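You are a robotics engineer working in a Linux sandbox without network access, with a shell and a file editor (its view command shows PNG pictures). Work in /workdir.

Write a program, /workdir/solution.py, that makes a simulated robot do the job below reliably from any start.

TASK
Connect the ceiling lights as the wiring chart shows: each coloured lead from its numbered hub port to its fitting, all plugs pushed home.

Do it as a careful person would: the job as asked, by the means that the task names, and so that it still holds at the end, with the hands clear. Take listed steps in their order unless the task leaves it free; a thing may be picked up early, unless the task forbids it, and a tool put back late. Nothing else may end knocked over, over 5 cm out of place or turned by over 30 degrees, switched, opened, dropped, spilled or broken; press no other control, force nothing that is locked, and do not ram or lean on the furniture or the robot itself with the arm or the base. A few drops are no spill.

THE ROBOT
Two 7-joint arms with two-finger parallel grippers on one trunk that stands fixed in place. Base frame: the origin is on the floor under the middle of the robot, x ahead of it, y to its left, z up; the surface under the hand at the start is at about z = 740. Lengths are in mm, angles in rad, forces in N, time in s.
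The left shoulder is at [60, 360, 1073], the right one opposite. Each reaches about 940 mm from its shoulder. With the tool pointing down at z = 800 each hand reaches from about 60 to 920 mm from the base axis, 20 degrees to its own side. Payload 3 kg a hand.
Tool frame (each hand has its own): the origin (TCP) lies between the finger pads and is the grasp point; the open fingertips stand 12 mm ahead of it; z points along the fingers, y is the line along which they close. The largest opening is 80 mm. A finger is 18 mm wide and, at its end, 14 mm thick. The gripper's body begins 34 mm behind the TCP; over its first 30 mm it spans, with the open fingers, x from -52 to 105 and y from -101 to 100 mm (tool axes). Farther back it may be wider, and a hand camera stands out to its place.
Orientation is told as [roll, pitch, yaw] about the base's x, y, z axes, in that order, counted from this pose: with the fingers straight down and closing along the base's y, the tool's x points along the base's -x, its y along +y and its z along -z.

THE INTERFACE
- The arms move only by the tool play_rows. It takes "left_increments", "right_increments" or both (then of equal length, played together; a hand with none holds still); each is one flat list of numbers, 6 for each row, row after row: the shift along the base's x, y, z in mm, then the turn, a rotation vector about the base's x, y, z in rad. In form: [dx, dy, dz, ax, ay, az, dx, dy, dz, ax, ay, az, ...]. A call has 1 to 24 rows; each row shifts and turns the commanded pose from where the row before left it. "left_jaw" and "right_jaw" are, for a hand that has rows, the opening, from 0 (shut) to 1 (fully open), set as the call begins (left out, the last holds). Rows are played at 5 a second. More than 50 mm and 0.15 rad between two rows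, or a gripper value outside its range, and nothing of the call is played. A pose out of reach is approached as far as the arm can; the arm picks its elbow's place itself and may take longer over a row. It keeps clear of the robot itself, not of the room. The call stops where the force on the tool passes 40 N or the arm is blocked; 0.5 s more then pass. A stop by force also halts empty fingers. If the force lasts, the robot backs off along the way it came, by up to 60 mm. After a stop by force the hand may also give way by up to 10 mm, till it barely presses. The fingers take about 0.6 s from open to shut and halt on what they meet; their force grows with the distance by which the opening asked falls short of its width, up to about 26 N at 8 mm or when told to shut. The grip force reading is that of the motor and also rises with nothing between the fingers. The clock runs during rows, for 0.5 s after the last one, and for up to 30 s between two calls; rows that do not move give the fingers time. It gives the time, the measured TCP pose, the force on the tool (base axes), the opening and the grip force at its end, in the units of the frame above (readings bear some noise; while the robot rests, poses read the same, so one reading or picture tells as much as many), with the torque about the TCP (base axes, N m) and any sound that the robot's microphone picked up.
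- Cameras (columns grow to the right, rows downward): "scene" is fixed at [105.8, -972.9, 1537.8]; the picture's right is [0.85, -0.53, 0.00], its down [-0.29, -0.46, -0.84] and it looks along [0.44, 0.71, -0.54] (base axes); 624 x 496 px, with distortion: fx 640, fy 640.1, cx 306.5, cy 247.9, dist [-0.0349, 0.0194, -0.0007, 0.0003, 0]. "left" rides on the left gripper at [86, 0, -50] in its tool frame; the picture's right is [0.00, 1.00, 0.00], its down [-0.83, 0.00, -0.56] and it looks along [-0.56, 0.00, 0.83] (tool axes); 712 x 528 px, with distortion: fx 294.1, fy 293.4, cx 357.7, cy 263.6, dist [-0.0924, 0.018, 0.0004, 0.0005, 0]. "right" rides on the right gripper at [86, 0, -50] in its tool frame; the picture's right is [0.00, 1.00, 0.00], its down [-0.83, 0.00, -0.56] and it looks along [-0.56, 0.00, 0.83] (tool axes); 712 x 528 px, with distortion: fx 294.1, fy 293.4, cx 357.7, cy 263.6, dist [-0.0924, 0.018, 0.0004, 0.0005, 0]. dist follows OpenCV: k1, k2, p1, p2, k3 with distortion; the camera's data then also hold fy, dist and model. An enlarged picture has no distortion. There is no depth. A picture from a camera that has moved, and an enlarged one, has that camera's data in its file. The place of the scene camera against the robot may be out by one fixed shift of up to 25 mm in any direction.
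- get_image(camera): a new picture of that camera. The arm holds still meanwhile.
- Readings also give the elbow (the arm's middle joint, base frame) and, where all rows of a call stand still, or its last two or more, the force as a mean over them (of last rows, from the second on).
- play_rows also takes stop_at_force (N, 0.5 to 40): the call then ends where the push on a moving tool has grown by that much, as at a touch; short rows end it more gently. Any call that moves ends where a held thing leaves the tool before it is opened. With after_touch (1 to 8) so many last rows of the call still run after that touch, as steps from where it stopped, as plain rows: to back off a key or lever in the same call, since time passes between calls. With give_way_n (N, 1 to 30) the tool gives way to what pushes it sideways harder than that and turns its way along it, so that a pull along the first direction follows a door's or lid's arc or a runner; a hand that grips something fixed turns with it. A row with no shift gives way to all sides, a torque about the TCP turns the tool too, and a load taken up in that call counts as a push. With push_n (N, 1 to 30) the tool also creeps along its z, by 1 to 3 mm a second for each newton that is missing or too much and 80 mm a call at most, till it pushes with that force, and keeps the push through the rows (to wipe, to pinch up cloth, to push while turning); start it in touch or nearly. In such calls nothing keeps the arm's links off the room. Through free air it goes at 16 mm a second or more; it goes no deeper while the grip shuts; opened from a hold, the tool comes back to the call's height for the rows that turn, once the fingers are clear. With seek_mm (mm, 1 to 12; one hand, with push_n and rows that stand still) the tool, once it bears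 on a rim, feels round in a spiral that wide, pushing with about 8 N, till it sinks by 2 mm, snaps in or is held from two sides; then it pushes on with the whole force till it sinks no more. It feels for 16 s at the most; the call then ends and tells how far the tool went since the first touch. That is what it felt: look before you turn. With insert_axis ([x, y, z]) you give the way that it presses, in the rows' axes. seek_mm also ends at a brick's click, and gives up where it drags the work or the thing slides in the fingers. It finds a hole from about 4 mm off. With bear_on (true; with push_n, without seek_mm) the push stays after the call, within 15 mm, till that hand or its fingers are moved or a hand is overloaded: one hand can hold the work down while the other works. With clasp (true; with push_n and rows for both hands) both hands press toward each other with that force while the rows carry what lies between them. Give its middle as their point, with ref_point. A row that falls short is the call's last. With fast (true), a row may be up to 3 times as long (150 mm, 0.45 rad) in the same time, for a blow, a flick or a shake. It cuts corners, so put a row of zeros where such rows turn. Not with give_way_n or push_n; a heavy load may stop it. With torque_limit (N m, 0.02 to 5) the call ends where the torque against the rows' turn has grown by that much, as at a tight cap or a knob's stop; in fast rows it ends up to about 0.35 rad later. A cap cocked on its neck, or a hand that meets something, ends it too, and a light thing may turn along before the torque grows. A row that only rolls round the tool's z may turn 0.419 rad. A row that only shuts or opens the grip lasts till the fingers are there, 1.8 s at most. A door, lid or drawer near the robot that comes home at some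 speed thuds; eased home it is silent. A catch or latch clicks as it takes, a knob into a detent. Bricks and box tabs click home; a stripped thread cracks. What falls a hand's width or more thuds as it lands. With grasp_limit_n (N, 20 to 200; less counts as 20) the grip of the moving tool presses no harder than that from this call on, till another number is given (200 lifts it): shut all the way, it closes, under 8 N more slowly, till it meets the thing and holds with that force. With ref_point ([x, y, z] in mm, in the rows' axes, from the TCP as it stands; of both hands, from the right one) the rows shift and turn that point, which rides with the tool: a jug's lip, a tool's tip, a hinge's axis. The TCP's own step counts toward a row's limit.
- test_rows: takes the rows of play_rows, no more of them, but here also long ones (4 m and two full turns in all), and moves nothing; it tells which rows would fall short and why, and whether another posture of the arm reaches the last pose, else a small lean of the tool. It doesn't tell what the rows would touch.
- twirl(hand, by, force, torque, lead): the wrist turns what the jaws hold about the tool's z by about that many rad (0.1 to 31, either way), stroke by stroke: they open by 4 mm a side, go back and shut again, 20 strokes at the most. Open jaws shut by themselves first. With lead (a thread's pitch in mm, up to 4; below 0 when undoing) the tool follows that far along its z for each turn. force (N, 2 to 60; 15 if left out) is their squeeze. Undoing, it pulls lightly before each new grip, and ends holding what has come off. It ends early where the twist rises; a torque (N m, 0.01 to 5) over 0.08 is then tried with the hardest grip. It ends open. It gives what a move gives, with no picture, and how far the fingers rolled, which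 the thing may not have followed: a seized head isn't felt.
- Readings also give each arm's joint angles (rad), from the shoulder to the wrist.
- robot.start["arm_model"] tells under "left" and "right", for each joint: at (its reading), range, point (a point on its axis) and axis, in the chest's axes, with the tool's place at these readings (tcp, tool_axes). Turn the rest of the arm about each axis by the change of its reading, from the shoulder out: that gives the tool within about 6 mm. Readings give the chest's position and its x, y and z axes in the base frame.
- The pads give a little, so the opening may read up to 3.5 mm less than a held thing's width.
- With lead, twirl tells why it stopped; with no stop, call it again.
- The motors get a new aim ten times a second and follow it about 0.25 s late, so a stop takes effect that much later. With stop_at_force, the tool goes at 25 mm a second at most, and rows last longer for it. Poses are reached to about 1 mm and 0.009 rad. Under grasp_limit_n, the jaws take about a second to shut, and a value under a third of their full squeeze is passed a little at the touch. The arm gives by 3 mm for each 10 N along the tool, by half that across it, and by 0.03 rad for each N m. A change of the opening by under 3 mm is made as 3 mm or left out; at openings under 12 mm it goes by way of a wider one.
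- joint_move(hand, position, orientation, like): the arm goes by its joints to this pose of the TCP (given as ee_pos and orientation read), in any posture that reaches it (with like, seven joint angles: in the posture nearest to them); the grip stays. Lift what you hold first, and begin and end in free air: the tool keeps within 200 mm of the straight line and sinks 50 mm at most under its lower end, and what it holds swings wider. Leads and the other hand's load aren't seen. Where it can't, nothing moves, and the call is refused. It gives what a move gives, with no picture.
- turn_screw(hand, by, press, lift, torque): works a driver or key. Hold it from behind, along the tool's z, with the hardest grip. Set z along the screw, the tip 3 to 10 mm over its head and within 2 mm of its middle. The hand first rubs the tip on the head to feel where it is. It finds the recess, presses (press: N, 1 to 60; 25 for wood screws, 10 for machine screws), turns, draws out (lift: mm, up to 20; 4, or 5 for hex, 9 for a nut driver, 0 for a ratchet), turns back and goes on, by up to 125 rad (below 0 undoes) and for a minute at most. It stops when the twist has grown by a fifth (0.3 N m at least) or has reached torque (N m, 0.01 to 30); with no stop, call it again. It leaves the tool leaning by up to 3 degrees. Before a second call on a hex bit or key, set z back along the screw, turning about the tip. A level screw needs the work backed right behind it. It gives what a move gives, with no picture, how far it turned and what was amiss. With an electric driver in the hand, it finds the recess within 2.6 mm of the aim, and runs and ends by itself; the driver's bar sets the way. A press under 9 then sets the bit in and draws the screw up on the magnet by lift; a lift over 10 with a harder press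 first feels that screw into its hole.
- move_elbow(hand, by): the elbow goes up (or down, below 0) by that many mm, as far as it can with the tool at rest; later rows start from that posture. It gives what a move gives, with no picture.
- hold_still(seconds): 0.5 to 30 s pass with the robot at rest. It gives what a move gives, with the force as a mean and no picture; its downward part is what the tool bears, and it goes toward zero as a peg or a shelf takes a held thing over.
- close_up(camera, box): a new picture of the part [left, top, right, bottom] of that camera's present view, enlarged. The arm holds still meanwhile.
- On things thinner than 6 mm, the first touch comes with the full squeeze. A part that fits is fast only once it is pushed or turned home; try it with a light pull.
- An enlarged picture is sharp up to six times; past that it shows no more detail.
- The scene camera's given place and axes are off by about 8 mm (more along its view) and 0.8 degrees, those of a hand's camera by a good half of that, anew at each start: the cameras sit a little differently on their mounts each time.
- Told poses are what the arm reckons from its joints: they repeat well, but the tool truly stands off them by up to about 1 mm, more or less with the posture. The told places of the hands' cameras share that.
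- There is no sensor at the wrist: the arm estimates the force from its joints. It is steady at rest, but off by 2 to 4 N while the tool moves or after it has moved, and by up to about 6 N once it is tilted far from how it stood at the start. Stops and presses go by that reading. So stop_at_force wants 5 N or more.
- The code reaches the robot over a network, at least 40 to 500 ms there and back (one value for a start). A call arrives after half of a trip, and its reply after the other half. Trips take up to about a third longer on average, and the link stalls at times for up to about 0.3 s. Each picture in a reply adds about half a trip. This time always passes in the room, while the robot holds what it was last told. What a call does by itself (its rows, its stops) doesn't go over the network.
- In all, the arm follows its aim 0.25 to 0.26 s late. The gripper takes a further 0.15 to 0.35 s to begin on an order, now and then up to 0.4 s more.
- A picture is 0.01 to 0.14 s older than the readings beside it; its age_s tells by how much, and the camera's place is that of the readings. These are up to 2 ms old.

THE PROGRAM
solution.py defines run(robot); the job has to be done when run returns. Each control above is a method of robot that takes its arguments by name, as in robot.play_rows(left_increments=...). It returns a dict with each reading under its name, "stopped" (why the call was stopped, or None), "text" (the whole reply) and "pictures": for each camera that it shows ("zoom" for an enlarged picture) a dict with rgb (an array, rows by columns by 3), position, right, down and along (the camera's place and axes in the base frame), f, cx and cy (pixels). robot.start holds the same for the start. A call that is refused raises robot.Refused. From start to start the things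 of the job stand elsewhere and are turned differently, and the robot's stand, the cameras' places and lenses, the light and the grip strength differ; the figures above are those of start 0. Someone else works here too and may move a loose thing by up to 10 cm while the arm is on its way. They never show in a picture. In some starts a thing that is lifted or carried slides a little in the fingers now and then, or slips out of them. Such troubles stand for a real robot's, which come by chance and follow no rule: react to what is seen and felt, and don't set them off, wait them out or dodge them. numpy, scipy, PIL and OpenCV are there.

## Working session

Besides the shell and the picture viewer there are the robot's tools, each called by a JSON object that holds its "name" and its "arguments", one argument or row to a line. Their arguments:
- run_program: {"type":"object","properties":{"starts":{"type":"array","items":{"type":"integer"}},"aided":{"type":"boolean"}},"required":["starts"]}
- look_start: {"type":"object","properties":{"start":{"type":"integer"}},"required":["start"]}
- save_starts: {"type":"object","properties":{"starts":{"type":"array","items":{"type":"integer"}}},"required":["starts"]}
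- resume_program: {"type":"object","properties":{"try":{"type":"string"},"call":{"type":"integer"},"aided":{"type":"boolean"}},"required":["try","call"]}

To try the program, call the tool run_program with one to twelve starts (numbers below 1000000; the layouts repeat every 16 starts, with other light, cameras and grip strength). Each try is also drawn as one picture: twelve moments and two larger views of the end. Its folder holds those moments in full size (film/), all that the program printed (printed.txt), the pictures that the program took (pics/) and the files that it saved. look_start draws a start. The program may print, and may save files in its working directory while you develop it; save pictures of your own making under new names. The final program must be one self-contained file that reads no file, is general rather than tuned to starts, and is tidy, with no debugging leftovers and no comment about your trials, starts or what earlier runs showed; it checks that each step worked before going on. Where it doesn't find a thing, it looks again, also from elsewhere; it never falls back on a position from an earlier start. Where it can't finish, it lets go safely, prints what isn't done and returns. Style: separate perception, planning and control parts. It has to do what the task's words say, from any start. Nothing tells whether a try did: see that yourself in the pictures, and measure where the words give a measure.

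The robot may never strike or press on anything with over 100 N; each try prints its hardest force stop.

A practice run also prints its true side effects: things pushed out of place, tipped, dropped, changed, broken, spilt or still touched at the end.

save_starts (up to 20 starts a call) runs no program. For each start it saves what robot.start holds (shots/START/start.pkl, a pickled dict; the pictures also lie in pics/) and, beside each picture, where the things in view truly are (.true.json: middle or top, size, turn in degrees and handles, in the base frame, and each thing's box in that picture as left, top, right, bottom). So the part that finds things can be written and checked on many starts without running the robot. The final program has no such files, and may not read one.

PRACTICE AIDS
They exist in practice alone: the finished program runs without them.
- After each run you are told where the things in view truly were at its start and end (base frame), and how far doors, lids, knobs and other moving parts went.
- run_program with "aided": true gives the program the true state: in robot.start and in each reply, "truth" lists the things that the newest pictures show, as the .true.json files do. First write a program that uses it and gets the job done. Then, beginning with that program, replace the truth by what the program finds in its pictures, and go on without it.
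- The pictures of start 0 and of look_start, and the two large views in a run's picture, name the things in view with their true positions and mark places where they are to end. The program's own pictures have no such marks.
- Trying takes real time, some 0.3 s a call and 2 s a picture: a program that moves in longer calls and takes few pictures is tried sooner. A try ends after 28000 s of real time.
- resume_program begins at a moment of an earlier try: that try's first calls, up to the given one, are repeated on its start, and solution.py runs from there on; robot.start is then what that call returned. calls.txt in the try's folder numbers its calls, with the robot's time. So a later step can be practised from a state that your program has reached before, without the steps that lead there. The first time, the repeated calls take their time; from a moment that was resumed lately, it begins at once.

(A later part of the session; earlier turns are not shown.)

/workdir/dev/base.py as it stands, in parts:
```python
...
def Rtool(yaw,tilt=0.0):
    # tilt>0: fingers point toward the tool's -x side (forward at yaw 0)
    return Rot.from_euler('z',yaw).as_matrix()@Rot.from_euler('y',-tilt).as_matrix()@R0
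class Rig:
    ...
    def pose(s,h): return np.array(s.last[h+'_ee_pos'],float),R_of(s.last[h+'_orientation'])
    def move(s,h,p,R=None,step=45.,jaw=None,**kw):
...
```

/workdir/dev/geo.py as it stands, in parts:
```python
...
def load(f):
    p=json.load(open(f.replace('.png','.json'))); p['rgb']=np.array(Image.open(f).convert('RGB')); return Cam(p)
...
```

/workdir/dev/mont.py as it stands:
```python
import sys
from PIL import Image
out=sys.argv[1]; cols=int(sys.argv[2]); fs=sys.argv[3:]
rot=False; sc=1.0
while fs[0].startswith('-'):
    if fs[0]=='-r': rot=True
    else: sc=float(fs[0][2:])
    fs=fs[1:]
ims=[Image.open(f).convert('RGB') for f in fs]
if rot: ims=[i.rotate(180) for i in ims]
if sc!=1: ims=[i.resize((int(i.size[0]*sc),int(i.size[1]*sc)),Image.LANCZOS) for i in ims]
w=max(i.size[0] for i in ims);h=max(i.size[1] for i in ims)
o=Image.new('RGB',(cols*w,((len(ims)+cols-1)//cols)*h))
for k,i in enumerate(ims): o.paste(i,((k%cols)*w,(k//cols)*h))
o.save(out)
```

View /workdir/v/m.png

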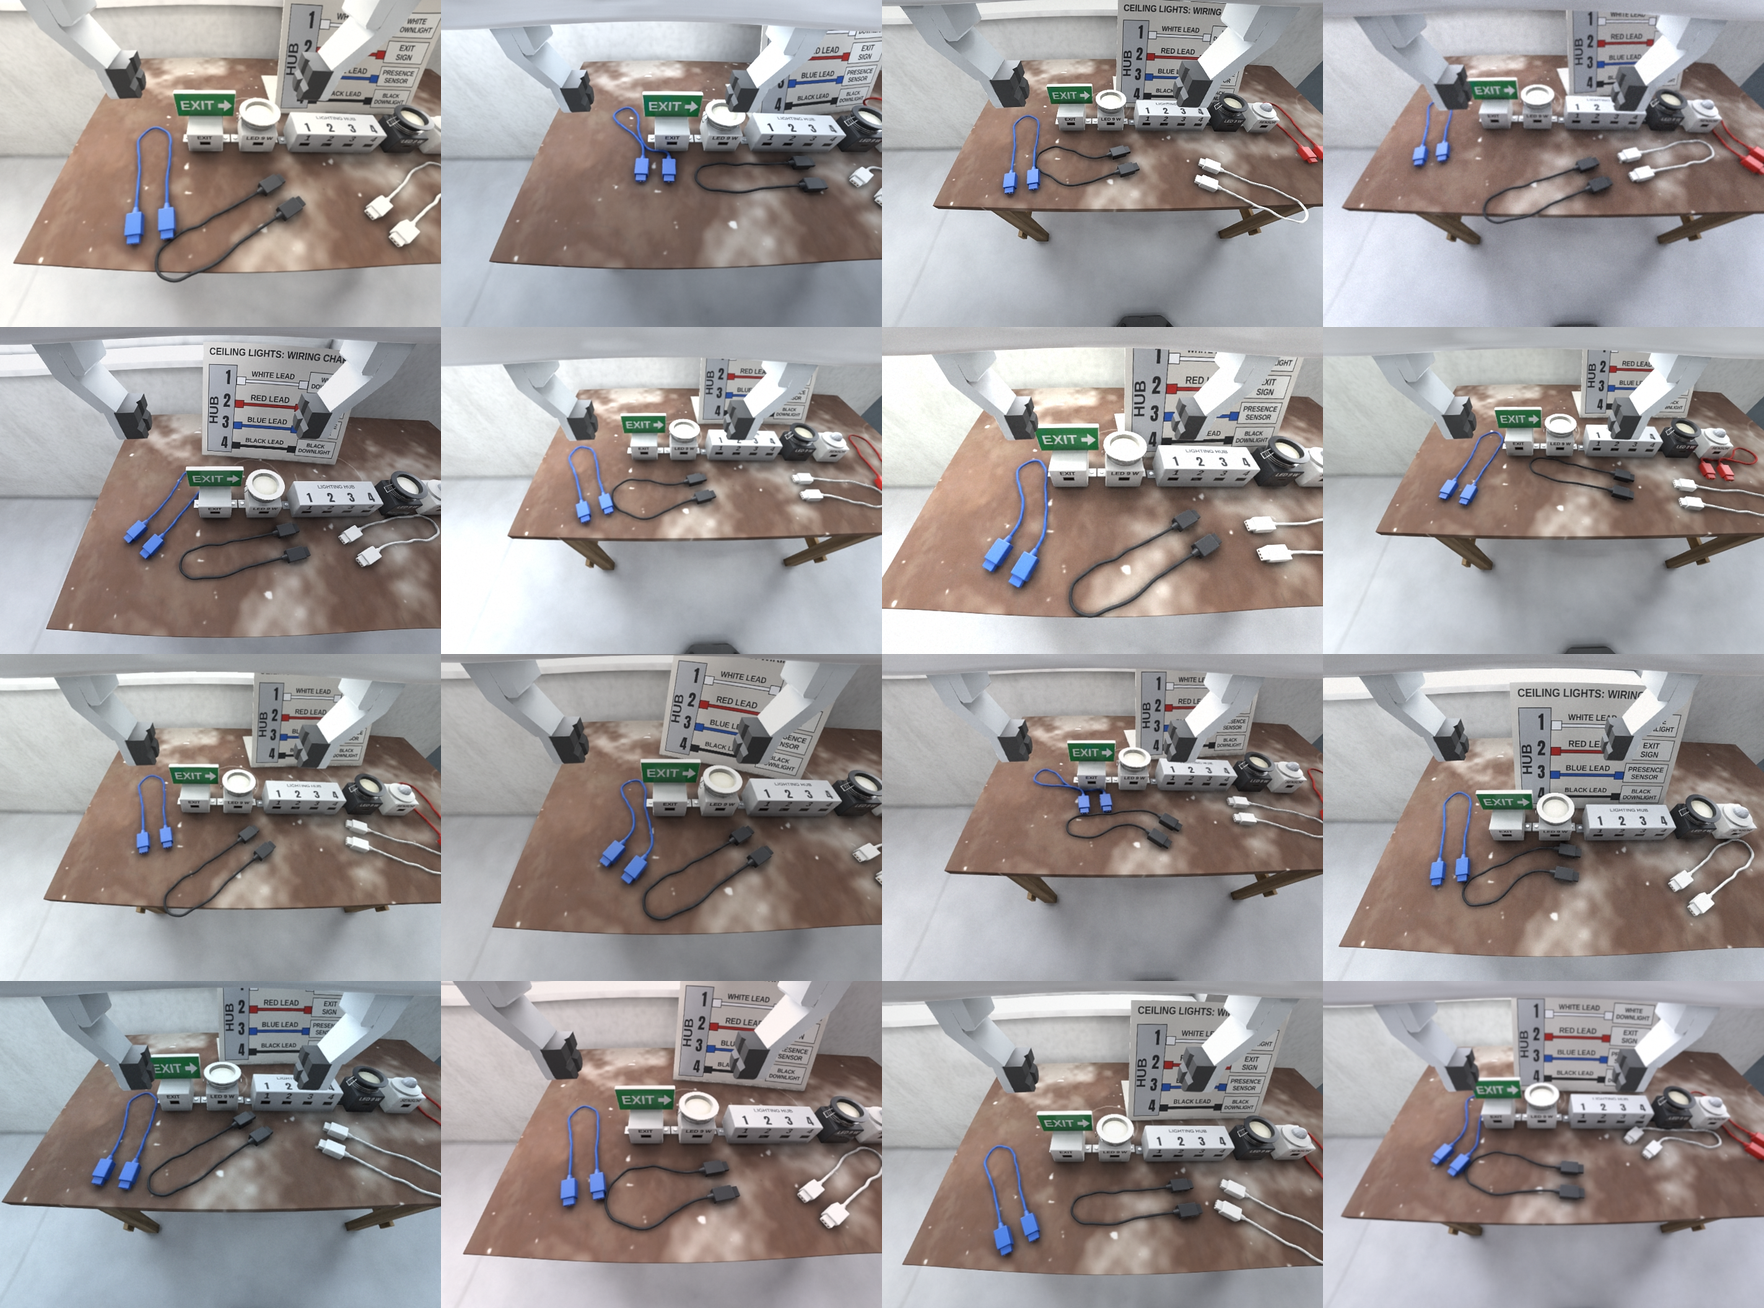

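```bash
cd /workdir; python3 dev/mont.py v/m.png 3 -r -s0.85 runs/007_start1/pics/009_left.png runs/007_start1/pics/010_zoom.png runs/007_start1/pics/031_zoom.png runs/007_start3/pics/010_zoom.png runs/007_start10/pics/010_zoom.png runs/007_start13/pics/031_zoom.png runs/007_start1/pics/012_left.png runs/007_start1/pics/036_right.png runs/007_start13/pics/038_right.png
python3 - <<'E'
import json,glob
for s in range(16):
    T={}
    for c in('left','right','scene'):
        for t in json.load(open(f'shots/{s}/pics/000_{c}.true.json'))['things']:
            T[t['name'],tuple(t['centre'])]=t
    print(s,[(k[0][:5],[int(v) for v in k[1]],int((t['yaw']+270)%360-180),t['tilt']) for k,t in sorted(T.items()) if 'plug' in k[0]])
    print('   ',[(k[0],k[1],t.get('yaw'),t.get('size'),t.get('tilt')) for k,t in T.items() if 'plug' not in k[0] and 'lead' not in k[0]])
E
```

```text
0 [('black', [637, 130, 749], -59, 90), ('black', [687, 159, 749], -59, 90), ('blue ', [597, 415, 749], -170, 90), ('blue ', [607, 358, 750], -170, 91), ('red p', [634, -449, 749], 167, 90), ('red p', [647, -392, 749], 167, 90), ('white', [580, -74, 749], 119, 90), ('white', [631, -46, 749], 119, 90)]
    []
1 [('black', [678, -10, 749], -89, 90), ('black', [736, -9, 749], -89, 90), ('blue ', [715, 305, 749], 179, 90), ('blue ', [716, 363, 749], 179, 90), ('red p', [716, -315, 749], -161, 90), ('red p', [735, -369, 749], -161, 90), ('white', [645, -166, 749], 122, 90), ('white', [694, -136, 749], 121, 90)]
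    []
2 [('black', [633, 140, 749], -72, 90), ('black', [688, 158, 749], -72, 90), ('blue ', [590, 434, 749], -170, 90), ('blue ', [600, 377, 749], -169, 90), ('red p', [678, -410, 749], -177, 90), ('red p', [682, -467, 749], -177, 90), ('white', [592, -52, 749], 63, 90), ('white', [644, -78, 749], 63, 90)]
    []
3 [('black', [597, 37, 749], -69, 90), ('black', [651, 59, 749], -69, 90), ('blue ', [668, 476, 749], -167, 90), ('blue ', [682, 420, 749], -167, 90), ('red p', [651, -394, 749], -146, 90), ('red p', [683, -442, 749], -146, 90), ('white', [623, -64, 749], 105, 90), ('white', [679, -49, 749], 105, 90)]
    []
4 [('black', [681, 64, 749], -78, 90), ('black', [738, 76, 749], -78, 90), ('blue ', [697, 389, 749], 144, 90), ('blue ', [731, 436, 749], 144, 90), ('red p', [649, -520, 749], 142, 90), ('red p', [684, -474, 749], 142, 90), ('white', [668, -99, 749], 114, 90), ('white', [721, -75, 749], 114, 90)]
    []
5 [('black', [639, 134, 749], -74, 90), ('black', [694, 151, 749], -74, 90), ('blue ', [591, 439, 749], -157, 90), ('blue ', [614, 385, 749], -157, 90), ('red p', [661, -486, 749], 170, 90), ('red p', [672, -429, 749], 170, 90), ('white', [640, -163, 749], 90, 90), ('white', [698, -162, 749], 90, 90)]
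    []
6 [('black', [639, -15, 749], -63, 90), ('black', [691, 11, 749], -63, 90), ('blue ', [598, 311, 749], 157, 90), ('blue ', [621, 364, 749], 157, 90), ('red p', [641, -510, 749], 169, 90), ('red p', [653, -453, 749], 169, 90), ('white', [617, -139, 749], 91, 90), ('white', [675, -139, 749], 91, 90)]
    []
7 [('black', [639, 29, 749], -108, 90), ('black', [694, 11, 749], -108, 90), ('blue ', [629, 415, 749], 165, 90), ('blue ', [644, 471, 749], 165, 90), ('red p', [711, -308, 749], 175, 90), ('red p', [716, -250, 749], 175, 90), ('white', [610, -143, 749], 82, 90), ('white', [667, -151, 749], 82, 90)]
    []
8 [('black', [660, 119, 749], -52, 90), ('black', [706, 155, 749], -52, 90), ('blue ', [673, 418, 749], -164, 90), ('blue ', [688, 362, 749], -164, 90), ('red p', [664, -401, 749], -177, 90), ('red p', [667, -459, 749], -177, 90), ('white', [676, -125, 749], 69, 90), ('white', [730, -146, 749], 69, 90)]
    []
9 [('black', [669, 107, 749], -61, 90), ('black', [720, 135, 749], -61, 90), ('blue ', [640, 370, 749], 145, 90), ('blue ', [674, 417, 749], 145, 90), ('red p', [716, -365, 749], 169, 90), ('red p', [726, -308, 749], 167, 90), ('white', [614, -165, 749], 111, 90), ('white', [668, -144, 749], 111, 90)]
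    []
10 [('black', [611, 134, 749], -129, 90), ('black', [656, 97, 749], -129, 90), ('blue ', [711, 316, 749], -173, 90), ('blue ', [718, 258, 749], -173, 90), ('red p', [650, -432, 749], 154, 90), ('red p', [675, -380, 749], 154, 90), ('white', [670, -107, 749], 83, 90), ('white', [727, -114, 749], 83, 90)]
    []
11 [('black', [685, 107, 749], -101, 90), ('black', [742, 96, 749], -101, 90), ('blue ', [684, 401, 749], -170, 90), ('blue ', [694, 344, 749], -170, 90), ('red p', [597, -518, 749], 151, 90), ('red p', [626, -468, 749], 151, 90), ('white', [613, -179, 749], 117, 90), ('white', [664, -152, 749], 117, 90)]
    [('wiring chart', (971.0, 24.0, 873.0), -90.0, [420.0, 193.0, 265.0], 0)]
12 [('black', [691, 45, 749], -55, 90), ('black', [738, 78, 749], -55, 90), ('blue ', [590, 315, 749], 173, 90), ('blue ', [596, 373, 749], 173, 90), ('red p', [643, -465, 749], -168, 90), ('red p', [655, -522, 749], -168, 90), ('white', [656, -104, 749], 61, 90), ('white', [707, -133, 749], 61, 90)]
    []
13 [('black', [648, 36, 749], -80, 90), ('black', [705, 46, 749], -80, 90), ('blue ', [649, 347, 749], -166, 90), ('blue ', [663, 290, 749], -166, 90), ('red p', [648, -561, 749], 172, 90), ('red p', [656, -504, 749], 172, 90), ('white', [596, -173, 749], 119, 90), ('white', [647, -145, 749], 119, 90)]
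    []
14 [('black', [648, 21, 749], -84, 90), ('black', [706, 26, 749], -84, 90), ('blue ', [585, 412, 749], -152, 90), ('blue ', [613, 360, 749], -152, 90), ('red p', [635, -371, 749], -176, 90), ('red p', [639, -428, 749], -176, 90), ('white', [646, -66, 749], 59, 90), ('white', [696, -97, 749], 59, 90)]
    []
15 [('black', [592, 117, 749], -95, 90), ('black', [650, 112, 749], -95, 90), ('blue ', [655, 378, 749], 150, 90), ('blue ', [684, 428, 749], 150, 90), ('red p', [691, -407, 749], -142, 90), ('red p', [727, -453, 749], -142, 90), ('white', [698, -96, 749], 128, 90), ('white', [744, -60, 749], 127, 90)]
    []
```

View /workdir/v/m.png

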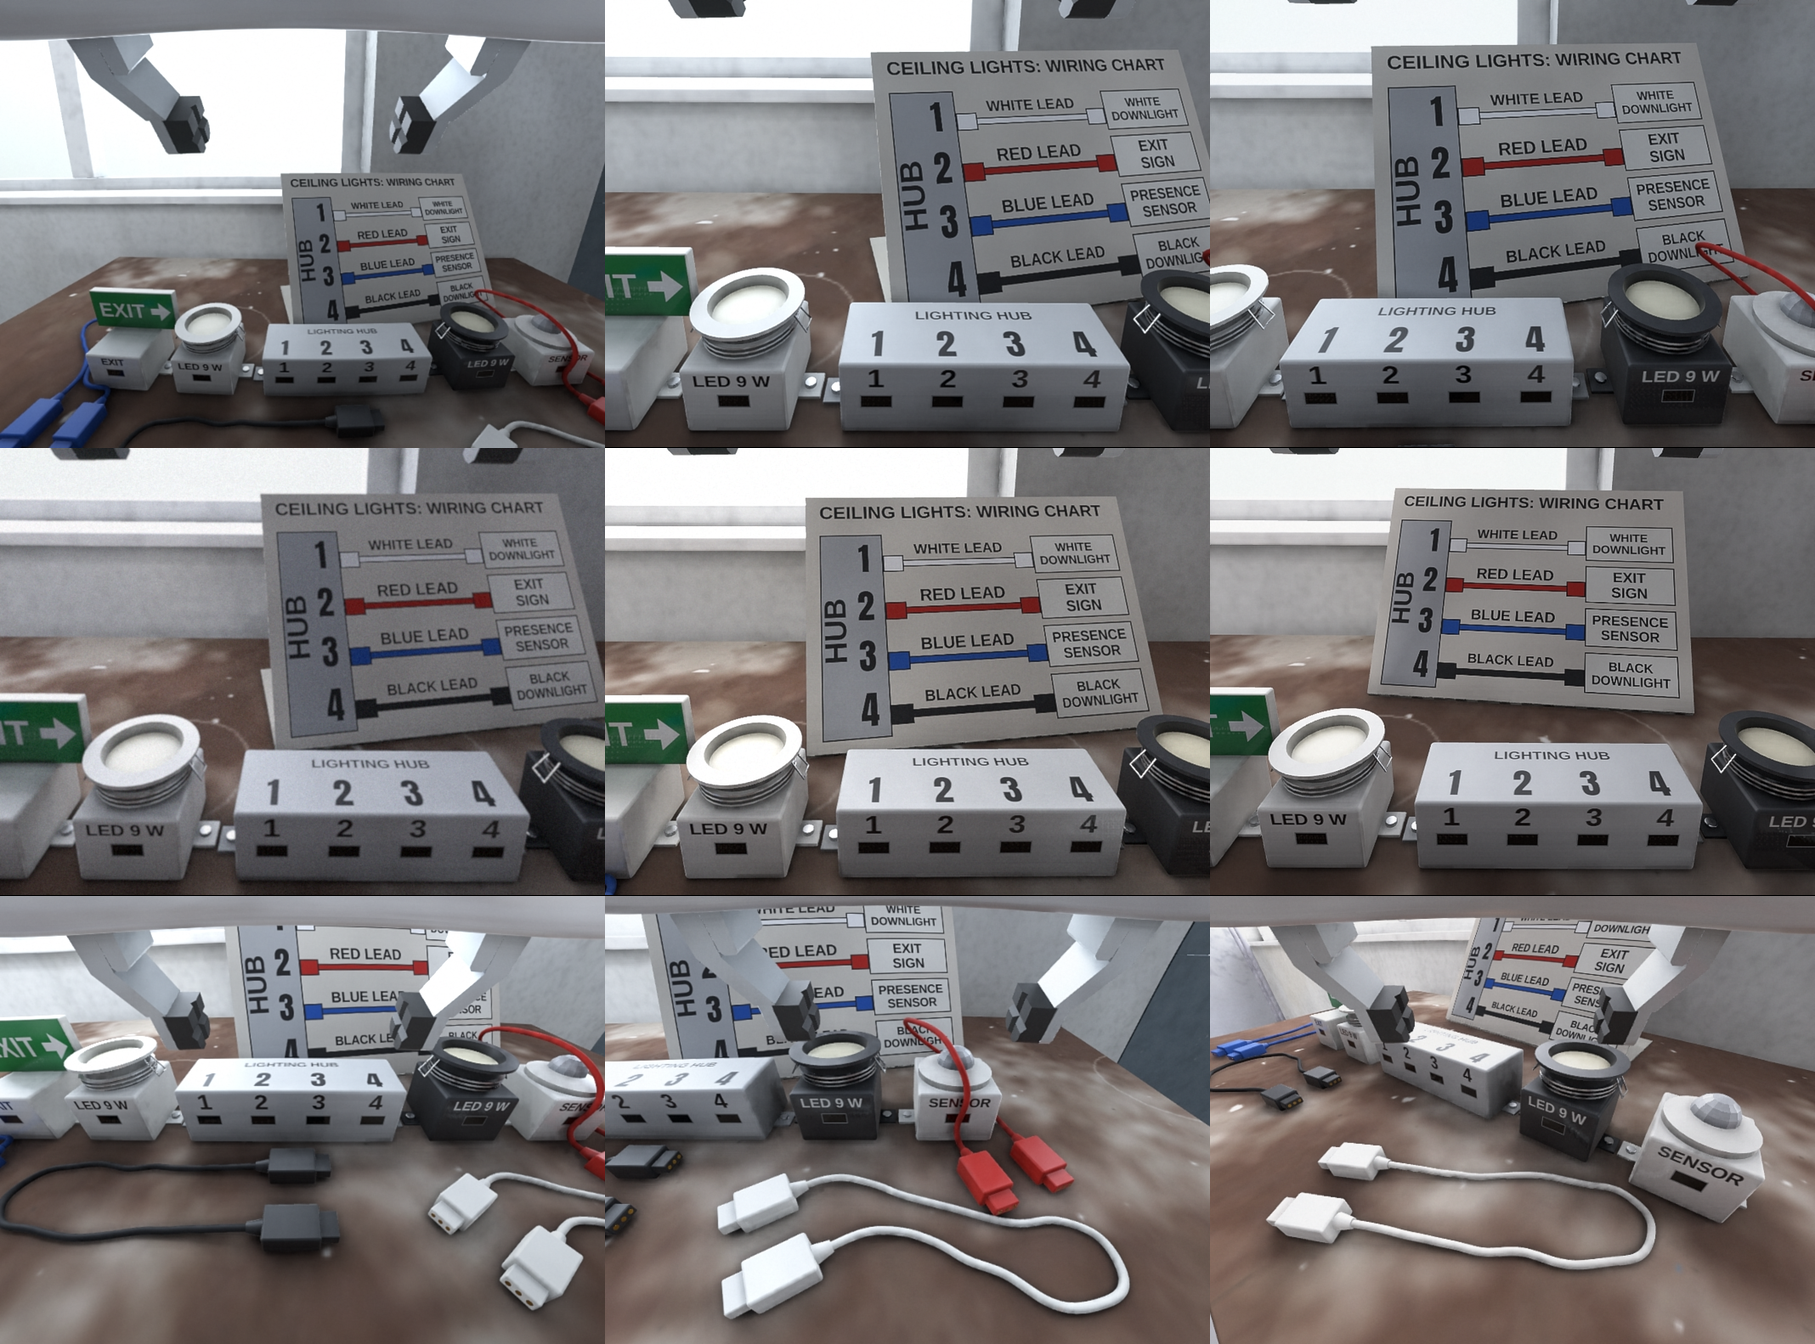

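```bash
cd /workdir; cat dev/base.py > solution.py; cat >> solution.py <<'E'
def run(robot):
    g=Rig(robot)
    out=[]
    def snap(tag,h,box=None):
        r=robot.get_image(camera=h) if box is None else robot.close_up(camera=h,box=box)
        p=list(r['pictures'].values())[0]
        out.append(dict(tag=tag,hand=h,pic=p,truth=r.get('truth'),pose=g.pose(h),opening=g.last[h+'_opening']))
    for h,s in (('left',1),('right',-1)):
        o='right' if s>0 else 'left'
        g.move(o,[450,-s*520,1050],Rtool(0,0))
        for x,y,z,yaw,tilt in ((660,440,1000,0,-0.15),(660,120,1000,0,-0.15),(680,-20,920,0.7,0.3),(680,30,910,0,0.3),(680,260,910,0,0.3),(690,330,920,-0.7,0.3)):
            g.move(h,[x,s*y,z],Rtool(s*yaw,tilt)); snap('survey',h)
        g.move(h,[740,s*40,1060],Rtool(0,0.55)); snap('chart',h); snap('chartz',h,[136,70,576,396])
        g.move(h,[600,s*300,1000],Rtool(0,0))
    pickle.dump(out,open('views.pkl','wb'))
E
```

```text
(no output)
```

{"name": "run_program", "arguments": {
  "starts": [0,1,2,3,4,5,6,7],
  "aided": true
}}

```text
start 0: the program ran to its end; ended at 40 s after 34 calls; force stops 0; side effects: none; picture: runs/008_start0/film.png
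truly, at the start (base frame, mm): white lead middle [679.0, -192.0, 744.0]; white plug middle [631.0, -46.0, 749.0], turned 29.0 degrees; white plug middle [580.0, -74.0, 749.0], turned 29.0 degrees; red lead middle [788.0, -453.0, 744.0]; red plug middle [647.0, -392.0, 749.0], turned 77.0 degrees; red plug middle [634.0, -449.0, 749.0], turned 77.0 degrees; blue lead middle [750.0, 412.0, 744.0]; blue plug middle [597.0, 415.0, 749.0], turned 100.0 degrees; blue plug middle [607.0, 358.0, 750.0], turned 100.0 degrees; black lead middle [586.0, 275.0, 744.0]; black plug middle [637.0, 130.0, 749.0], turned -149.0 degrees; black plug middle [687.0, 159.0, 749.0], turned -149.0 degrees
truly, at the end (base frame, mm): white lead middle [679.0, -192.0, 744.0]; white plug middle [631.0, -46.0, 749.0], turned 29.0 degrees; white plug middle [580.0, -74.0, 749.0], turned 29.0 degrees; red lead middle [788.0, -453.0, 744.0]; red plug middle [647.0, -392.0, 749.0], turned 77.0 degrees; red plug middle [634.0, -449.0, 749.0], turned 77.0 degrees; blue lead middle [750.0, 412.0, 744.0]; blue plug middle [597.0, 415.0, 749.0], turned 100.0 degrees; blue plug middle [607.0, 358.0, 750.0], turned 100.0 degrees; black lead middle [586.0, 275.0, 744.0]; black plug middle [637.0, 130.0, 749.0], turned -149.0 degrees; black plug middle [687.0, 159.0, 749.0], turned -149.0 degrees

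start 1: the program ran to its end; ended at 42 s after 34 calls; force stops 0; side effects: none; picture: runs/008_start1/film.png
truly, at the start (base frame, mm): white lead middle [677.0, -289.0, 744.0]; white plug middle [694.0, -136.0, 749.0], turned 31.0 degrees; white plug middle [645.0, -166.0, 749.0], turned 32.0 degrees; red lead middle [843.0, -299.0, 785.0]; red plug middle [716.0, -315.0, 749.0], turned 109.0 degrees; red plug middle [735.0, -369.0, 749.0], turned 109.0 degrees; blue lead middle [842.0, 385.0, 744.0]; blue plug middle [716.0, 363.0, 749.0], turned 89.0 degrees; blue plug middle [715.0, 305.0, 749.0], turned 89.0 degrees; black lead middle [705.0, 142.0, 744.0]; black plug middle [678.0, -10.0, 749.0], turned -179.0 degrees; black plug middle [736.0, -9.0, 749.0], turned -179.0 degrees
truly, at the end (base frame, mm): white lead middle [677.0, -289.0, 744.0]; white plug middle [694.0, -136.0, 749.0], turned 31.0 degrees; white plug middle [645.0, -166.0, 749.0], turned 32.0 degrees; red lead middle [843.0, -299.0, 785.0]; red plug middle [716.0, -315.0, 749.0], turned 109.0 degrees; red plug middle [735.0, -369.0, 749.0], turned 109.0 degrees; blue lead middle [842.0, 385.0, 744.0]; blue plug middle [716.0, 363.0, 749.0], turned 89.0 degrees; blue plug middle [715.0, 305.0, 749.0], turned 89.0 degrees; black lead middle [705.0, 142.0, 744.0]; black plug middle [678.0, -10.0, 749.0], turned -179.0 degrees; black plug middle [736.0, -9.0, 749.0], turned -179.0 degrees

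start 2: the program ran to its end; ended at 46 s after 34 calls; force stops 0; side effects: none; picture: runs/008_start2/film.png
truly, at the start (base frame, mm): white lead middle [550.0, -200.0, 743.0]; white plug middle [644.0, -78.0, 749.0], turned -27.0 degrees; white plug middle [592.0, -52.0, 749.0], turned -27.0 degrees; red lead middle [831.0, -429.0, 744.0]; red plug middle [678.0, -410.0, 749.0], turned 93.0 degrees; red plug middle [682.0, -467.0, 749.0], turned 93.0 degrees; blue lead middle [743.0, 433.0, 744.0]; blue plug middle [590.0, 434.0, 749.0], turned 100.0 degrees; blue plug middle [600.0, 377.0, 749.0], turned 101.0 degrees; black lead middle [649.0, 291.0, 744.0]; black plug middle [633.0, 140.0, 749.0], turned -162.0 degrees; black plug middle [688.0, 158.0, 749.0], turned -162.0 degrees
truly, at the end (base frame, mm): white lead middle [550.0, -200.0, 743.0]; white plug middle [644.0, -78.0, 749.0], turned -27.0 degrees; white plug middle [592.0, -52.0, 749.0], turned -27.0 degrees; red lead middle [831.0, -429.0, 744.0]; red plug middle [678.0, -410.0, 749.0], turned 93.0 degrees; red plug middle [682.0, -467.0, 749.0], turned 93.0 degrees; blue lead middle [743.0, 433.0, 744.0]; blue plug middle [590.0, 434.0, 749.0], turned 100.0 degrees; blue plug middle [600.0, 377.0, 749.0], turned 101.0 degrees; black lead middle [649.0, 291.0, 744.0]; black plug middle [633.0, 140.0, 749.0], turned -162.0 degrees; black plug middle [688.0, 158.0, 749.0], turned -162.0 degrees

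start 3: the program ran to its end; ended at 37 s after 34 calls; force stops 0; side effects: none; picture: runs/008_start3/film.png
truly, at the start (base frame, mm): white lead middle [690.0, -203.0, 744.0]; white plug middle [679.0, -49.0, 749.0], turned 15.0 degrees; white plug middle [623.0, -64.0, 749.0], turned 15.0 degrees; red lead middle [807.0, -378.0, 744.0]; red plug middle [651.0, -394.0, 749.0], turned 124.0 degrees; red plug middle [683.0, -442.0, 749.0], turned 124.0 degrees; blue lead middle [822.0, 483.0, 744.0]; blue plug middle [668.0, 476.0, 749.0], turned 103.0 degrees; blue plug middle [682.0, 420.0, 749.0], turned 103.0 degrees; black lead middle [569.0, 189.0, 744.0]; black plug middle [597.0, 37.0, 749.0], turned -159.0 degrees; black plug middle [651.0, 59.0, 749.0], turned -159.0 degrees
truly, at the end (base frame, mm): white lead middle [690.0, -203.0, 744.0]; white plug middle [679.0, -49.0, 749.0], turned 15.0 degrees; white plug middle [623.0, -64.0, 749.0], turned 15.0 degrees; red lead middle [807.0, -378.0, 744.0]; red plug middle [651.0, -394.0, 749.0], turned 124.0 degrees; red plug middle [683.0, -442.0, 749.0], turned 124.0 degrees; blue lead middle [822.0, 483.0, 744.0]; blue plug middle [668.0, 476.0, 749.0], turned 103.0 degrees; blue plug middle [682.0, 420.0, 749.0], turned 103.0 degrees; black lead middle [569.0, 189.0, 744.0]; black plug middle [597.0, 37.0, 749.0], turned -159.0 degrees; black plug middle [651.0, 59.0, 749.0], turned -159.0 degrees

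start 4: the program ran to its end; ended at 39 s after 34 calls; force stops 0; side effects: none; picture: runs/008_start4/film.png
truly, at the start (base frame, mm): white lead middle [733.0, -232.0, 744.0]; white plug middle [721.0, -75.0, 749.0], turned 24.0 degrees; white plug middle [668.0, -99.0, 749.0], turned 24.0 degrees; red lead middle [786.0, -589.0, 744.0]; red plug middle [684.0, -474.0, 749.0], turned 52.0 degrees; red plug middle [649.0, -520.0, 749.0], turned 52.0 degrees; blue lead middle [843.0, 335.0, 744.0]; blue plug middle [731.0, 436.0, 749.0], turned 54.0 degrees; blue plug middle [697.0, 389.0, 749.0], turned 54.0 degrees; black lead middle [679.0, 218.0, 744.0]; black plug middle [681.0, 64.0, 749.0], turned -168.0 degrees; black plug middle [738.0, 76.0, 749.0], turned -168.0 degrees
truly, at the end (base frame, mm): white lead middle [733.0, -232.0, 744.0]; white plug middle [721.0, -75.0, 749.0], turned 24.0 degrees; white plug middle [668.0, -99.0, 749.0], turned 24.0 degrees; red lead middle [786.0, -589.0, 744.0]; red plug middle [684.0, -474.0, 749.0], turned 52.0 degrees; red plug middle [649.0, -520.0, 749.0], turned 52.0 degrees; blue lead middle [843.0, 335.0, 744.0]; black lead middle [679.0, 218.0, 744.0]; black plug middle [681.0, 64.0, 749.0], turned -168.0 degrees; black plug middle [738.0, 76.0, 749.0], turned -168.0 degrees

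start 5: the program ran to its end; ended at 55 s after 34 calls; force stops 0; side effects: none; picture: runs/008_start5/film.png
truly, at the start (base frame, mm): white lead middle [654.0, -312.0, 744.0]; white plug middle [698.0, -162.0, 749.0], turned 0.0 degrees; white plug middle [640.0, -163.0, 749.0], turned 0.0 degrees; red lead middle [815.0, -484.0, 744.0]; red plug middle [672.0, -429.0, 749.0], turned 80.0 degrees; red plug middle [661.0, -486.0, 749.0], turned 80.0 degrees; blue lead middle [741.0, 472.0, 744.0]; blue plug middle [591.0, 439.0, 749.0], turned 113.0 degrees; blue plug middle [614.0, 385.0, 749.0], turned 113.0 degrees; black lead middle [642.0, 285.0, 744.0]; black plug middle [639.0, 134.0, 749.0], turned -164.0 degrees; black plug middle [694.0, 151.0, 749.0], turned -164.0 degrees
truly, at the end (base frame, mm): white lead middle [654.0, -312.0, 744.0]; white plug middle [698.0, -162.0, 749.0], turned 0.0 degrees; white plug middle [640.0, -163.0, 749.0], turned 0.0 degrees; red lead middle [815.0, -484.0, 744.0]; red plug middle [672.0, -429.0, 749.0], turned 80.0 degrees; red plug middle [661.0, -486.0, 749.0], turned 80.0 degrees; blue lead middle [741.0, 472.0, 744.0]; blue plug middle [591.0, 439.0, 749.0], turned 113.0 degrees; blue plug middle [614.0, 385.0, 749.0], turned 113.0 degrees; black lead middle [642.0, 285.0, 744.0]; black plug middle [639.0, 134.0, 749.0], turned -164.0 degrees; black plug middle [694.0, 151.0, 749.0], turned -164.0 degrees

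start 6: the program ran to its end; ended at 49 s after 34 calls; force stops 0; side effects: none; picture: runs/008_start6/film.png
truly, at the start (base frame, mm): white lead middle [648.0, -290.0, 744.0]; white plug middle [675.0, -139.0, 749.0], turned 1.0 degrees; white plug middle [617.0, -139.0, 749.0], turned 1.0 degrees; red lead middle [795.0, -510.0, 744.0]; red plug middle [653.0, -453.0, 749.0], turned 79.0 degrees; red plug middle [641.0, -510.0, 749.0], turned 79.0 degrees; blue lead middle [754.0, 327.0, 744.0]; blue plug middle [621.0, 364.0, 749.0], turned 67.0 degrees; blue plug middle [598.0, 311.0, 749.0], turned 67.0 degrees; black lead middle [596.0, 133.0, 744.0]; black plug middle [639.0, -15.0, 749.0], turned -153.0 degrees; black plug middle [691.0, 11.0, 749.0], turned -153.0 degrees
truly, at the end (base frame, mm): white lead middle [648.0, -290.0, 744.0]; white plug middle [675.0, -139.0, 749.0], turned 1.0 degrees; white plug middle [617.0, -139.0, 749.0], turned 1.0 degrees; red lead middle [795.0, -510.0, 744.0]; red plug middle [653.0, -453.0, 749.0], turned 79.0 degrees; red plug middle [641.0, -510.0, 749.0], turned 79.0 degrees; blue lead middle [754.0, 327.0, 744.0]; blue plug middle [621.0, 364.0, 749.0], turned 67.0 degrees; blue plug middle [598.0, 311.0, 749.0], turned 67.0 degrees; black lead middle [596.0, 133.0, 744.0]; black plug middle [639.0, -15.0, 749.0], turned -153.0 degrees; black plug middle [691.0, 11.0, 749.0], turned -153.0 degrees

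start 7: the program ran to its end; ended at 43 s after 34 calls; force stops 0; side effects: none; picture: runs/008_start7/film.png
truly, at the start (base frame, mm): white lead middle [618.0, -297.0, 744.0]; white plug middle [667.0, -151.0, 749.0], turned -8.0 degrees; white plug middle [610.0, -143.0, 749.0], turned -8.0 degrees; red lead middle [780.0, -379.0, 744.0]; red plug middle [716.0, -250.0, 749.0], turned 85.0 degrees; red plug middle [711.0, -308.0, 749.0], turned 85.0 degrees; blue lead middle [783.0, 407.0, 744.0]; blue plug middle [644.0, 471.0, 749.0], turned 75.0 degrees; blue plug middle [629.0, 415.0, 749.0], turned 75.0 degrees; black lead middle [712.0, 164.0, 744.0]; black plug middle [639.0, 29.0, 749.0], turned 162.0 degrees; black plug middle [694.0, 11.0, 749.0], turned 162.0 degrees
truly, at the end (base frame, mm): white lead middle [618.0, -297.0, 744.0]; white plug middle [667.0, -151.0, 749.0], turned -8.0 degrees; white plug middle [610.0, -143.0, 749.0], turned -8.0 degrees; red lead middle [780.0, -379.0, 744.0]; red plug middle [716.0, -250.0, 749.0], turned 85.0 degrees; red plug middle [711.0, -308.0, 749.0], turned 85.0 degrees; blue lead middle [783.0, 407.0, 744.0]; blue plug middle [644.0, 471.0, 749.0], turned 75.0 degrees; blue plug middle [629.0, 415.0, 749.0], turned 75.0 degrees; black lead middle [712.0, 164.0, 744.0]; black plug middle [639.0, 29.0, 749.0], turned 162.0 degrees; black plug middle [694.0, 11.0, 749.0], turned 162.0 degrees
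```

{"name": "run_program", "arguments": {
  "starts": [8,9,10,11,12,13,14,15],
  "aided": true
}}

```text
start 8: the program ran to its end; ended at 46 s after 34 calls; force stops 0; side effects: none; picture: runs/009_start8/film.png
truly, at the start (base frame, mm): white lead middle [649.0, -277.0, 744.0]; white plug middle [730.0, -146.0, 749.0], turned -21.0 degrees; white plug middle [676.0, -125.0, 749.0], turned -21.0 degrees; red lead middle [816.0, -422.0, 744.0]; red plug middle [664.0, -401.0, 749.0], turned 93.0 degrees; red plug middle [667.0, -459.0, 749.0], turned 93.0 degrees; blue lead middle [825.0, 431.0, 744.0]; blue plug middle [673.0, 418.0, 749.0], turned 106.0 degrees; blue plug middle [688.0, 362.0, 749.0], turned 106.0 degrees; black lead middle [589.0, 256.0, 744.0]; black plug middle [660.0, 119.0, 749.0], turned -142.0 degrees; black plug middle [706.0, 155.0, 749.0], turned -142.0 degrees
truly, at the end (base frame, mm): white lead middle [649.0, -277.0, 744.0]; white plug middle [730.0, -146.0, 749.0], turned -21.0 degrees; white plug middle [676.0, -125.0, 749.0], turned -21.0 degrees; red lead middle [816.0, -422.0, 744.0]; red plug middle [664.0, -401.0, 749.0], turned 93.0 degrees; red plug middle [667.0, -459.0, 749.0], turned 93.0 degrees; blue lead middle [825.0, 431.0, 744.0]; blue plug middle [673.0, 418.0, 749.0], turned 106.0 degrees; blue plug middle [688.0, 362.0, 749.0], turned 106.0 degrees; black lead middle [589.0, 256.0, 744.0]; black plug middle [660.0, 119.0, 749.0], turned -142.0 degrees; black plug middle [706.0, 155.0, 749.0], turned -142.0 degrees

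start 9: the program ran to its end; ended at 38 s after 34 calls; force stops 0; side effects: none; picture: runs/009_start9/film.png
truly, at the start (base frame, mm): white lead middle [660.0, -302.0, 744.0]; white plug middle [668.0, -144.0, 749.0], turned 21.0 degrees; white plug middle [614.0, -165.0, 749.0], turned 21.0 degrees; red lead middle [846.0, -401.0, 744.0]; red plug middle [726.0, -308.0, 749.0], turned 77.0 degrees; red plug middle [716.0, -365.0, 749.0], turned 79.0 degrees; blue lead middle [795.0, 373.0, 744.0]; blue plug middle [674.0, 417.0, 749.0], turned 55.0 degrees; blue plug middle [640.0, 370.0, 749.0], turned 55.0 degrees; black lead middle [621.0, 253.0, 744.0]; black plug middle [669.0, 107.0, 749.0], turned -151.0 degrees; black plug middle [720.0, 135.0, 749.0], turned -151.0 degrees
truly, at the end (base frame, mm): white lead middle [660.0, -302.0, 744.0]; white plug middle [668.0, -144.0, 749.0], turned 21.0 degrees; white plug middle [614.0, -165.0, 749.0], turned 21.0 degrees; red lead middle [846.0, -401.0, 744.0]; red plug middle [726.0, -308.0, 749.0], turned 77.0 degrees; red plug middle [716.0, -365.0, 749.0], turned 79.0 degrees; blue lead middle [795.0, 373.0, 744.0]; blue plug middle [674.0, 417.0, 749.0], turned 55.0 degrees; blue plug middle [640.0, 370.0, 749.0], turned 55.0 degrees; black lead middle [621.0, 253.0, 744.0]; black plug middle [669.0, 107.0, 749.0], turned -151.0 degrees; black plug middle [720.0, 135.0, 749.0], turned -151.0 degrees

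start 10: the program ran to its end; ended at 48 s after 34 calls; force stops 0; side effects: none; picture: runs/009_start10/film.png
truly, at the start (base frame, mm): white lead middle [667.0, -258.0, 744.0]; white plug middle [727.0, -114.0, 749.0], turned -7.0 degrees; white plug middle [670.0, -107.0, 749.0], turned -7.0 degrees; red lead middle [798.0, -471.0, 744.0]; red plug middle [675.0, -380.0, 749.0], turned 64.0 degrees; red plug middle [650.0, -432.0, 749.0], turned 64.0 degrees; blue lead middle [799.0, 382.0, 745.0]; blue plug middle [711.0, 316.0, 749.0], turned 97.0 degrees; blue plug middle [718.0, 258.0, 749.0], turned 97.0 degrees; black lead middle [663.0, 251.0, 744.0]; black plug middle [611.0, 134.0, 749.0], turned 141.0 degrees; black plug middle [656.0, 97.0, 749.0], turned 141.0 degrees
truly, at the end (base frame, mm): white lead middle [667.0, -258.0, 744.0]; white plug middle [727.0, -114.0, 749.0], turned -7.0 degrees; white plug middle [670.0, -107.0, 749.0], turned -7.0 degrees; red lead middle [798.0, -471.0, 744.0]; red plug middle [675.0, -380.0, 749.0], turned 64.0 degrees; red plug middle [650.0, -432.0, 749.0], turned 64.0 degrees; blue lead middle [799.0, 382.0, 745.0]; blue plug middle [711.0, 316.0, 749.0], turned 97.0 degrees; blue plug middle [718.0, 258.0, 749.0], turned 97.0 degrees; black lead middle [663.0, 251.0, 744.0]; black plug middle [611.0, 134.0, 749.0], turned 141.0 degrees; black plug middle [656.0, 97.0, 749.0], turned 141.0 degrees

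start 11: the program ran to its end; ended at 47 s after 34 calls; force stops 0; side effects: none; picture: runs/009_start11/film.png
truly, at the start (base frame, mm): white lead middle [708.0, -300.0, 744.0]; white plug middle [664.0, -152.0, 749.0], turned 27.0 degrees; white plug middle [613.0, -179.0, 749.0], turned 27.0 degrees; red lead middle [744.0, -567.0, 744.0]; red plug middle [626.0, -468.0, 749.0], turned 61.0 degrees; red plug middle [597.0, -518.0, 749.0], turned 61.0 degrees; blue lead middle [837.0, 400.0, 744.0]; blue plug middle [684.0, 401.0, 749.0], turned 100.0 degrees; blue plug middle [694.0, 344.0, 749.0], turned 100.0 degrees; black lead middle [687.0, 241.0, 744.0]; black plug middle [685.0, 107.0, 749.0], turned 169.0 degrees; black plug middle [742.0, 96.0, 749.0], turned 169.0 degrees; wiring chart middle [971.0, 24.0, 873.0], turned -90.0 degrees
truly, at the end (base frame, mm): white lead middle [708.0, -300.0, 744.0]; white plug middle [664.0, -152.0, 749.0], turned 27.0 degrees; white plug middle [613.0, -179.0, 749.0], turned 27.0 degrees; red lead middle [744.0, -567.0, 744.0]; red plug middle [626.0, -468.0, 749.0], turned 61.0 degrees; red plug middle [597.0, -518.0, 749.0], turned 61.0 degrees; blue lead middle [837.0, 400.0, 744.0]; blue plug middle [684.0, 401.0, 749.0], turned 100.0 degrees; blue plug middle [694.0, 344.0, 749.0], turned 100.0 degrees; black lead middle [687.0, 241.0, 744.0]; black plug middle [685.0, 107.0, 749.0], turned 169.0 degrees; black plug middle [742.0, 96.0, 749.0], turned 169.0 degrees

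start 12: the program ran to its end; ended at 44 s after 34 calls; force stops 0; side effects: none; picture: runs/009_start12/film.png
truly, at the start (base frame, mm): white lead middle [608.0, -251.0, 744.0]; white plug middle [707.0, -133.0, 749.0], turned -29.0 degrees; white plug middle [656.0, -104.0, 749.0], turned -29.0 degrees; red lead middle [797.0, -463.0, 744.0]; red plug middle [643.0, -465.0, 749.0], turned 102.0 degrees; red plug middle [655.0, -522.0, 749.0], turned 102.0 degrees; blue lead middle [743.0, 339.0, 744.0]; blue plug middle [596.0, 373.0, 749.0], turned 83.0 degrees; blue plug middle [590.0, 315.0, 749.0], turned 83.0 degrees; black lead middle [627.0, 185.0, 744.0]; black plug middle [691.0, 45.0, 749.0], turned -145.0 degrees; black plug middle [738.0, 78.0, 749.0], turned -145.0 degrees
truly, at the end (base frame, mm): white lead middle [608.0, -251.0, 744.0]; white plug middle [707.0, -133.0, 749.0], turned -29.0 degrees; white plug middle [656.0, -104.0, 749.0], turned -29.0 degrees; red lead middle [797.0, -463.0, 744.0]; red plug middle [643.0, -465.0, 749.0], turned 102.0 degrees; red plug middle [655.0, -522.0, 749.0], turned 102.0 degrees; blue lead middle [743.0, 339.0, 744.0]; blue plug middle [596.0, 373.0, 749.0], turned 83.0 degrees; blue plug middle [590.0, 315.0, 749.0], turned 83.0 degrees; black lead middle [627.0, 185.0, 744.0]; black plug middle [691.0, 45.0, 749.0], turned -145.0 degrees; black plug middle [738.0, 78.0, 749.0], turned -145.0 degrees

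start 13: the program ran to its end; ended at 38 s after 34 calls; force stops 0; side effects: none; picture: runs/009_start13/film.png
truly, at the start (base frame, mm): white lead middle [695.0, -292.0, 744.0]; white plug middle [647.0, -145.0, 749.0], turned 29.0 degrees; white plug middle [596.0, -173.0, 749.0], turned 29.0 degrees; red lead middle [801.0, -554.0, 744.0]; red plug middle [656.0, -504.0, 749.0], turned 82.0 degrees; red plug middle [648.0, -561.0, 749.0], turned 82.0 degrees; blue lead middle [803.0, 355.0, 744.0]; blue plug middle [649.0, 347.0, 749.0], turned 104.0 degrees; blue plug middle [663.0, 290.0, 749.0], turned 104.0 degrees; black lead middle [652.0, 184.0, 744.0]; black plug middle [648.0, 36.0, 749.0], turned -170.0 degrees; black plug middle [705.0, 46.0, 749.0], turned -170.0 degrees
truly, at the end (base frame, mm): white lead middle [695.0, -292.0, 744.0]; white plug middle [647.0, -145.0, 749.0], turned 29.0 degrees; white plug middle [596.0, -173.0, 749.0], turned 29.0 degrees; red lead middle [801.0, -554.0, 744.0]; red plug middle [656.0, -504.0, 749.0], turned 82.0 degrees; red plug middle [648.0, -561.0, 749.0], turned 82.0 degrees; blue lead middle [803.0, 355.0, 744.0]; blue plug middle [649.0, 347.0, 749.0], turned 104.0 degrees; blue plug middle [663.0, 290.0, 749.0], turned 104.0 degrees; black lead middle [652.0, 184.0, 744.0]; black plug middle [648.0, 36.0, 749.0], turned -170.0 degrees; black plug middle [705.0, 46.0, 749.0], turned -170.0 degrees

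start 14: the program ran to its end; ended at 42 s after 34 calls; force stops 0; side effects: none; picture: runs/009_start14/film.png
truly, at the start (base frame, mm): white lead middle [592.0, -211.0, 744.0]; white plug middle [696.0, -97.0, 749.0], turned -31.0 degrees; white plug middle [646.0, -66.0, 749.0], turned -31.0 degrees; red lead middle [788.0, -397.0, 744.0]; red plug middle [635.0, -371.0, 749.0], turned 94.0 degrees; red plug middle [639.0, -428.0, 749.0], turned 94.0 degrees; blue lead middle [732.0, 457.0, 744.0]; blue plug middle [585.0, 412.0, 749.0], turned 118.0 degrees; blue plug middle [613.0, 360.0, 749.0], turned 118.0 degrees; black lead middle [662.0, 174.0, 744.0]; black plug middle [648.0, 21.0, 749.0], turned -174.0 degrees; black plug middle [706.0, 26.0, 749.0], turned -174.0 degrees
truly, at the end (base frame, mm): white lead middle [592.0, -211.0, 744.0]; white plug middle [696.0, -97.0, 749.0], turned -31.0 degrees; white plug middle [646.0, -66.0, 749.0], turned -31.0 degrees; red lead middle [788.0, -397.0, 744.0]; red plug middle [635.0, -371.0, 749.0], turned 94.0 degrees; red plug middle [639.0, -428.0, 749.0], turned 94.0 degrees; blue lead middle [732.0, 457.0, 744.0]; blue plug middle [585.0, 412.0, 749.0], turned 118.0 degrees; blue plug middle [613.0, 360.0, 749.0], turned 118.0 degrees; black lead middle [662.0, 174.0, 744.0]; black plug middle [648.0, 21.0, 749.0], turned -174.0 degrees; black plug middle [706.0, 26.0, 749.0], turned -174.0 degrees

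start 15: the program ran to its end; ended at 41 s after 34 calls; force stops 0; side effects: none; picture: runs/009_start15/film.png
truly, at the start (base frame, mm): white lead middle [749.0, -217.0, 744.0]; white plug middle [744.0, -60.0, 749.0], turned 37.0 degrees; white plug middle [698.0, -96.0, 749.0], turned 38.0 degrees; red lead middle [844.0, -371.0, 744.0]; red plug middle [691.0, -407.0, 749.0], turned 128.0 degrees; red plug middle [727.0, -453.0, 749.0], turned 128.0 degrees; blue lead middle [812.0, 375.0, 744.0]; blue plug middle [684.0, 428.0, 749.0], turned 60.0 degrees; blue plug middle [655.0, 378.0, 749.0], turned 60.0 degrees; black lead middle [640.0, 262.0, 744.0]; black plug middle [592.0, 117.0, 749.0], turned 175.0 degrees; black plug middle [650.0, 112.0, 749.0], turned 175.0 degrees
truly, at the end (base frame, mm): white lead middle [749.0, -217.0, 744.0]; white plug middle [744.0, -60.0, 749.0], turned 37.0 degrees; white plug middle [698.0, -96.0, 749.0], turned 38.0 degrees; red lead middle [844.0, -371.0, 744.0]; red plug middle [691.0, -407.0, 749.0], turned 128.0 degrees; red plug middle [727.0, -453.0, 749.0], turned 128.0 degrees; blue lead middle [812.0, 375.0, 744.0]; black plug middle [592.0, 117.0, 749.0], turned 175.0 degrees; black plug middle [650.0, 112.0, 749.0], turned 175.0 degrees
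```

```bash
cd /workdir; cat > dev/data.py <<'E'
import pickle,glob,numpy as np
from PIL import Image
def views(s): return pickle.load(open(glob.glob(f'/workdir/runs/00[89]_start{s}/views.pkl')[0],'rb'))
def sheet(ims,cols,out='/workdir/v/m.png',sc=1.0,rot=False):
    ims=[Image.fromarray(np.ascontiguousarray(np.clip(i,0,255).astype(np.uint8))).convert('RGB') for i in ims]
    if rot: ims=[i.rotate(180) for i in ims]
    if sc!=1: ims=[i.resize((int(i.size[0]*sc),int(i.size[1]*sc)),Image.LANCZOS) for i in ims]
    w=max(i.size[0] for i in ims);h=max(i.size[1] for i in ims)
    o=Image.new('RGB',(cols*w,((len(ims)+cols-1)//cols)*h))
    for k,i in enumerate(ims): o.paste(i,((k%cols)*w,(k//cols)*h))
    o.save(out)
def plugs(truth):
    T=truth['things'] if isinstance(truth,dict) else truth
    return [(t['name'].split()[0],np.array(t['centre']),np.radians(t['yaw']+90),t) for t in T if t['name'].endswith('plug')]
E
python3 -c "
import sys; sys.path.insert(0,'dev')
from data import *
V=views(1); sheet([v['pic']['rgb'] for v in V],4,sc=0.62,rot=True); print(V[0]['pic'].keys(), type(V[0]['truth']))"
```

```text
dict_keys(['position', 'right', 'down', 'along', 'f', 'cx', 'cy', 'fy', 'dist', 'model', 'age_s', 'rgb']) <class 'list'>
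```

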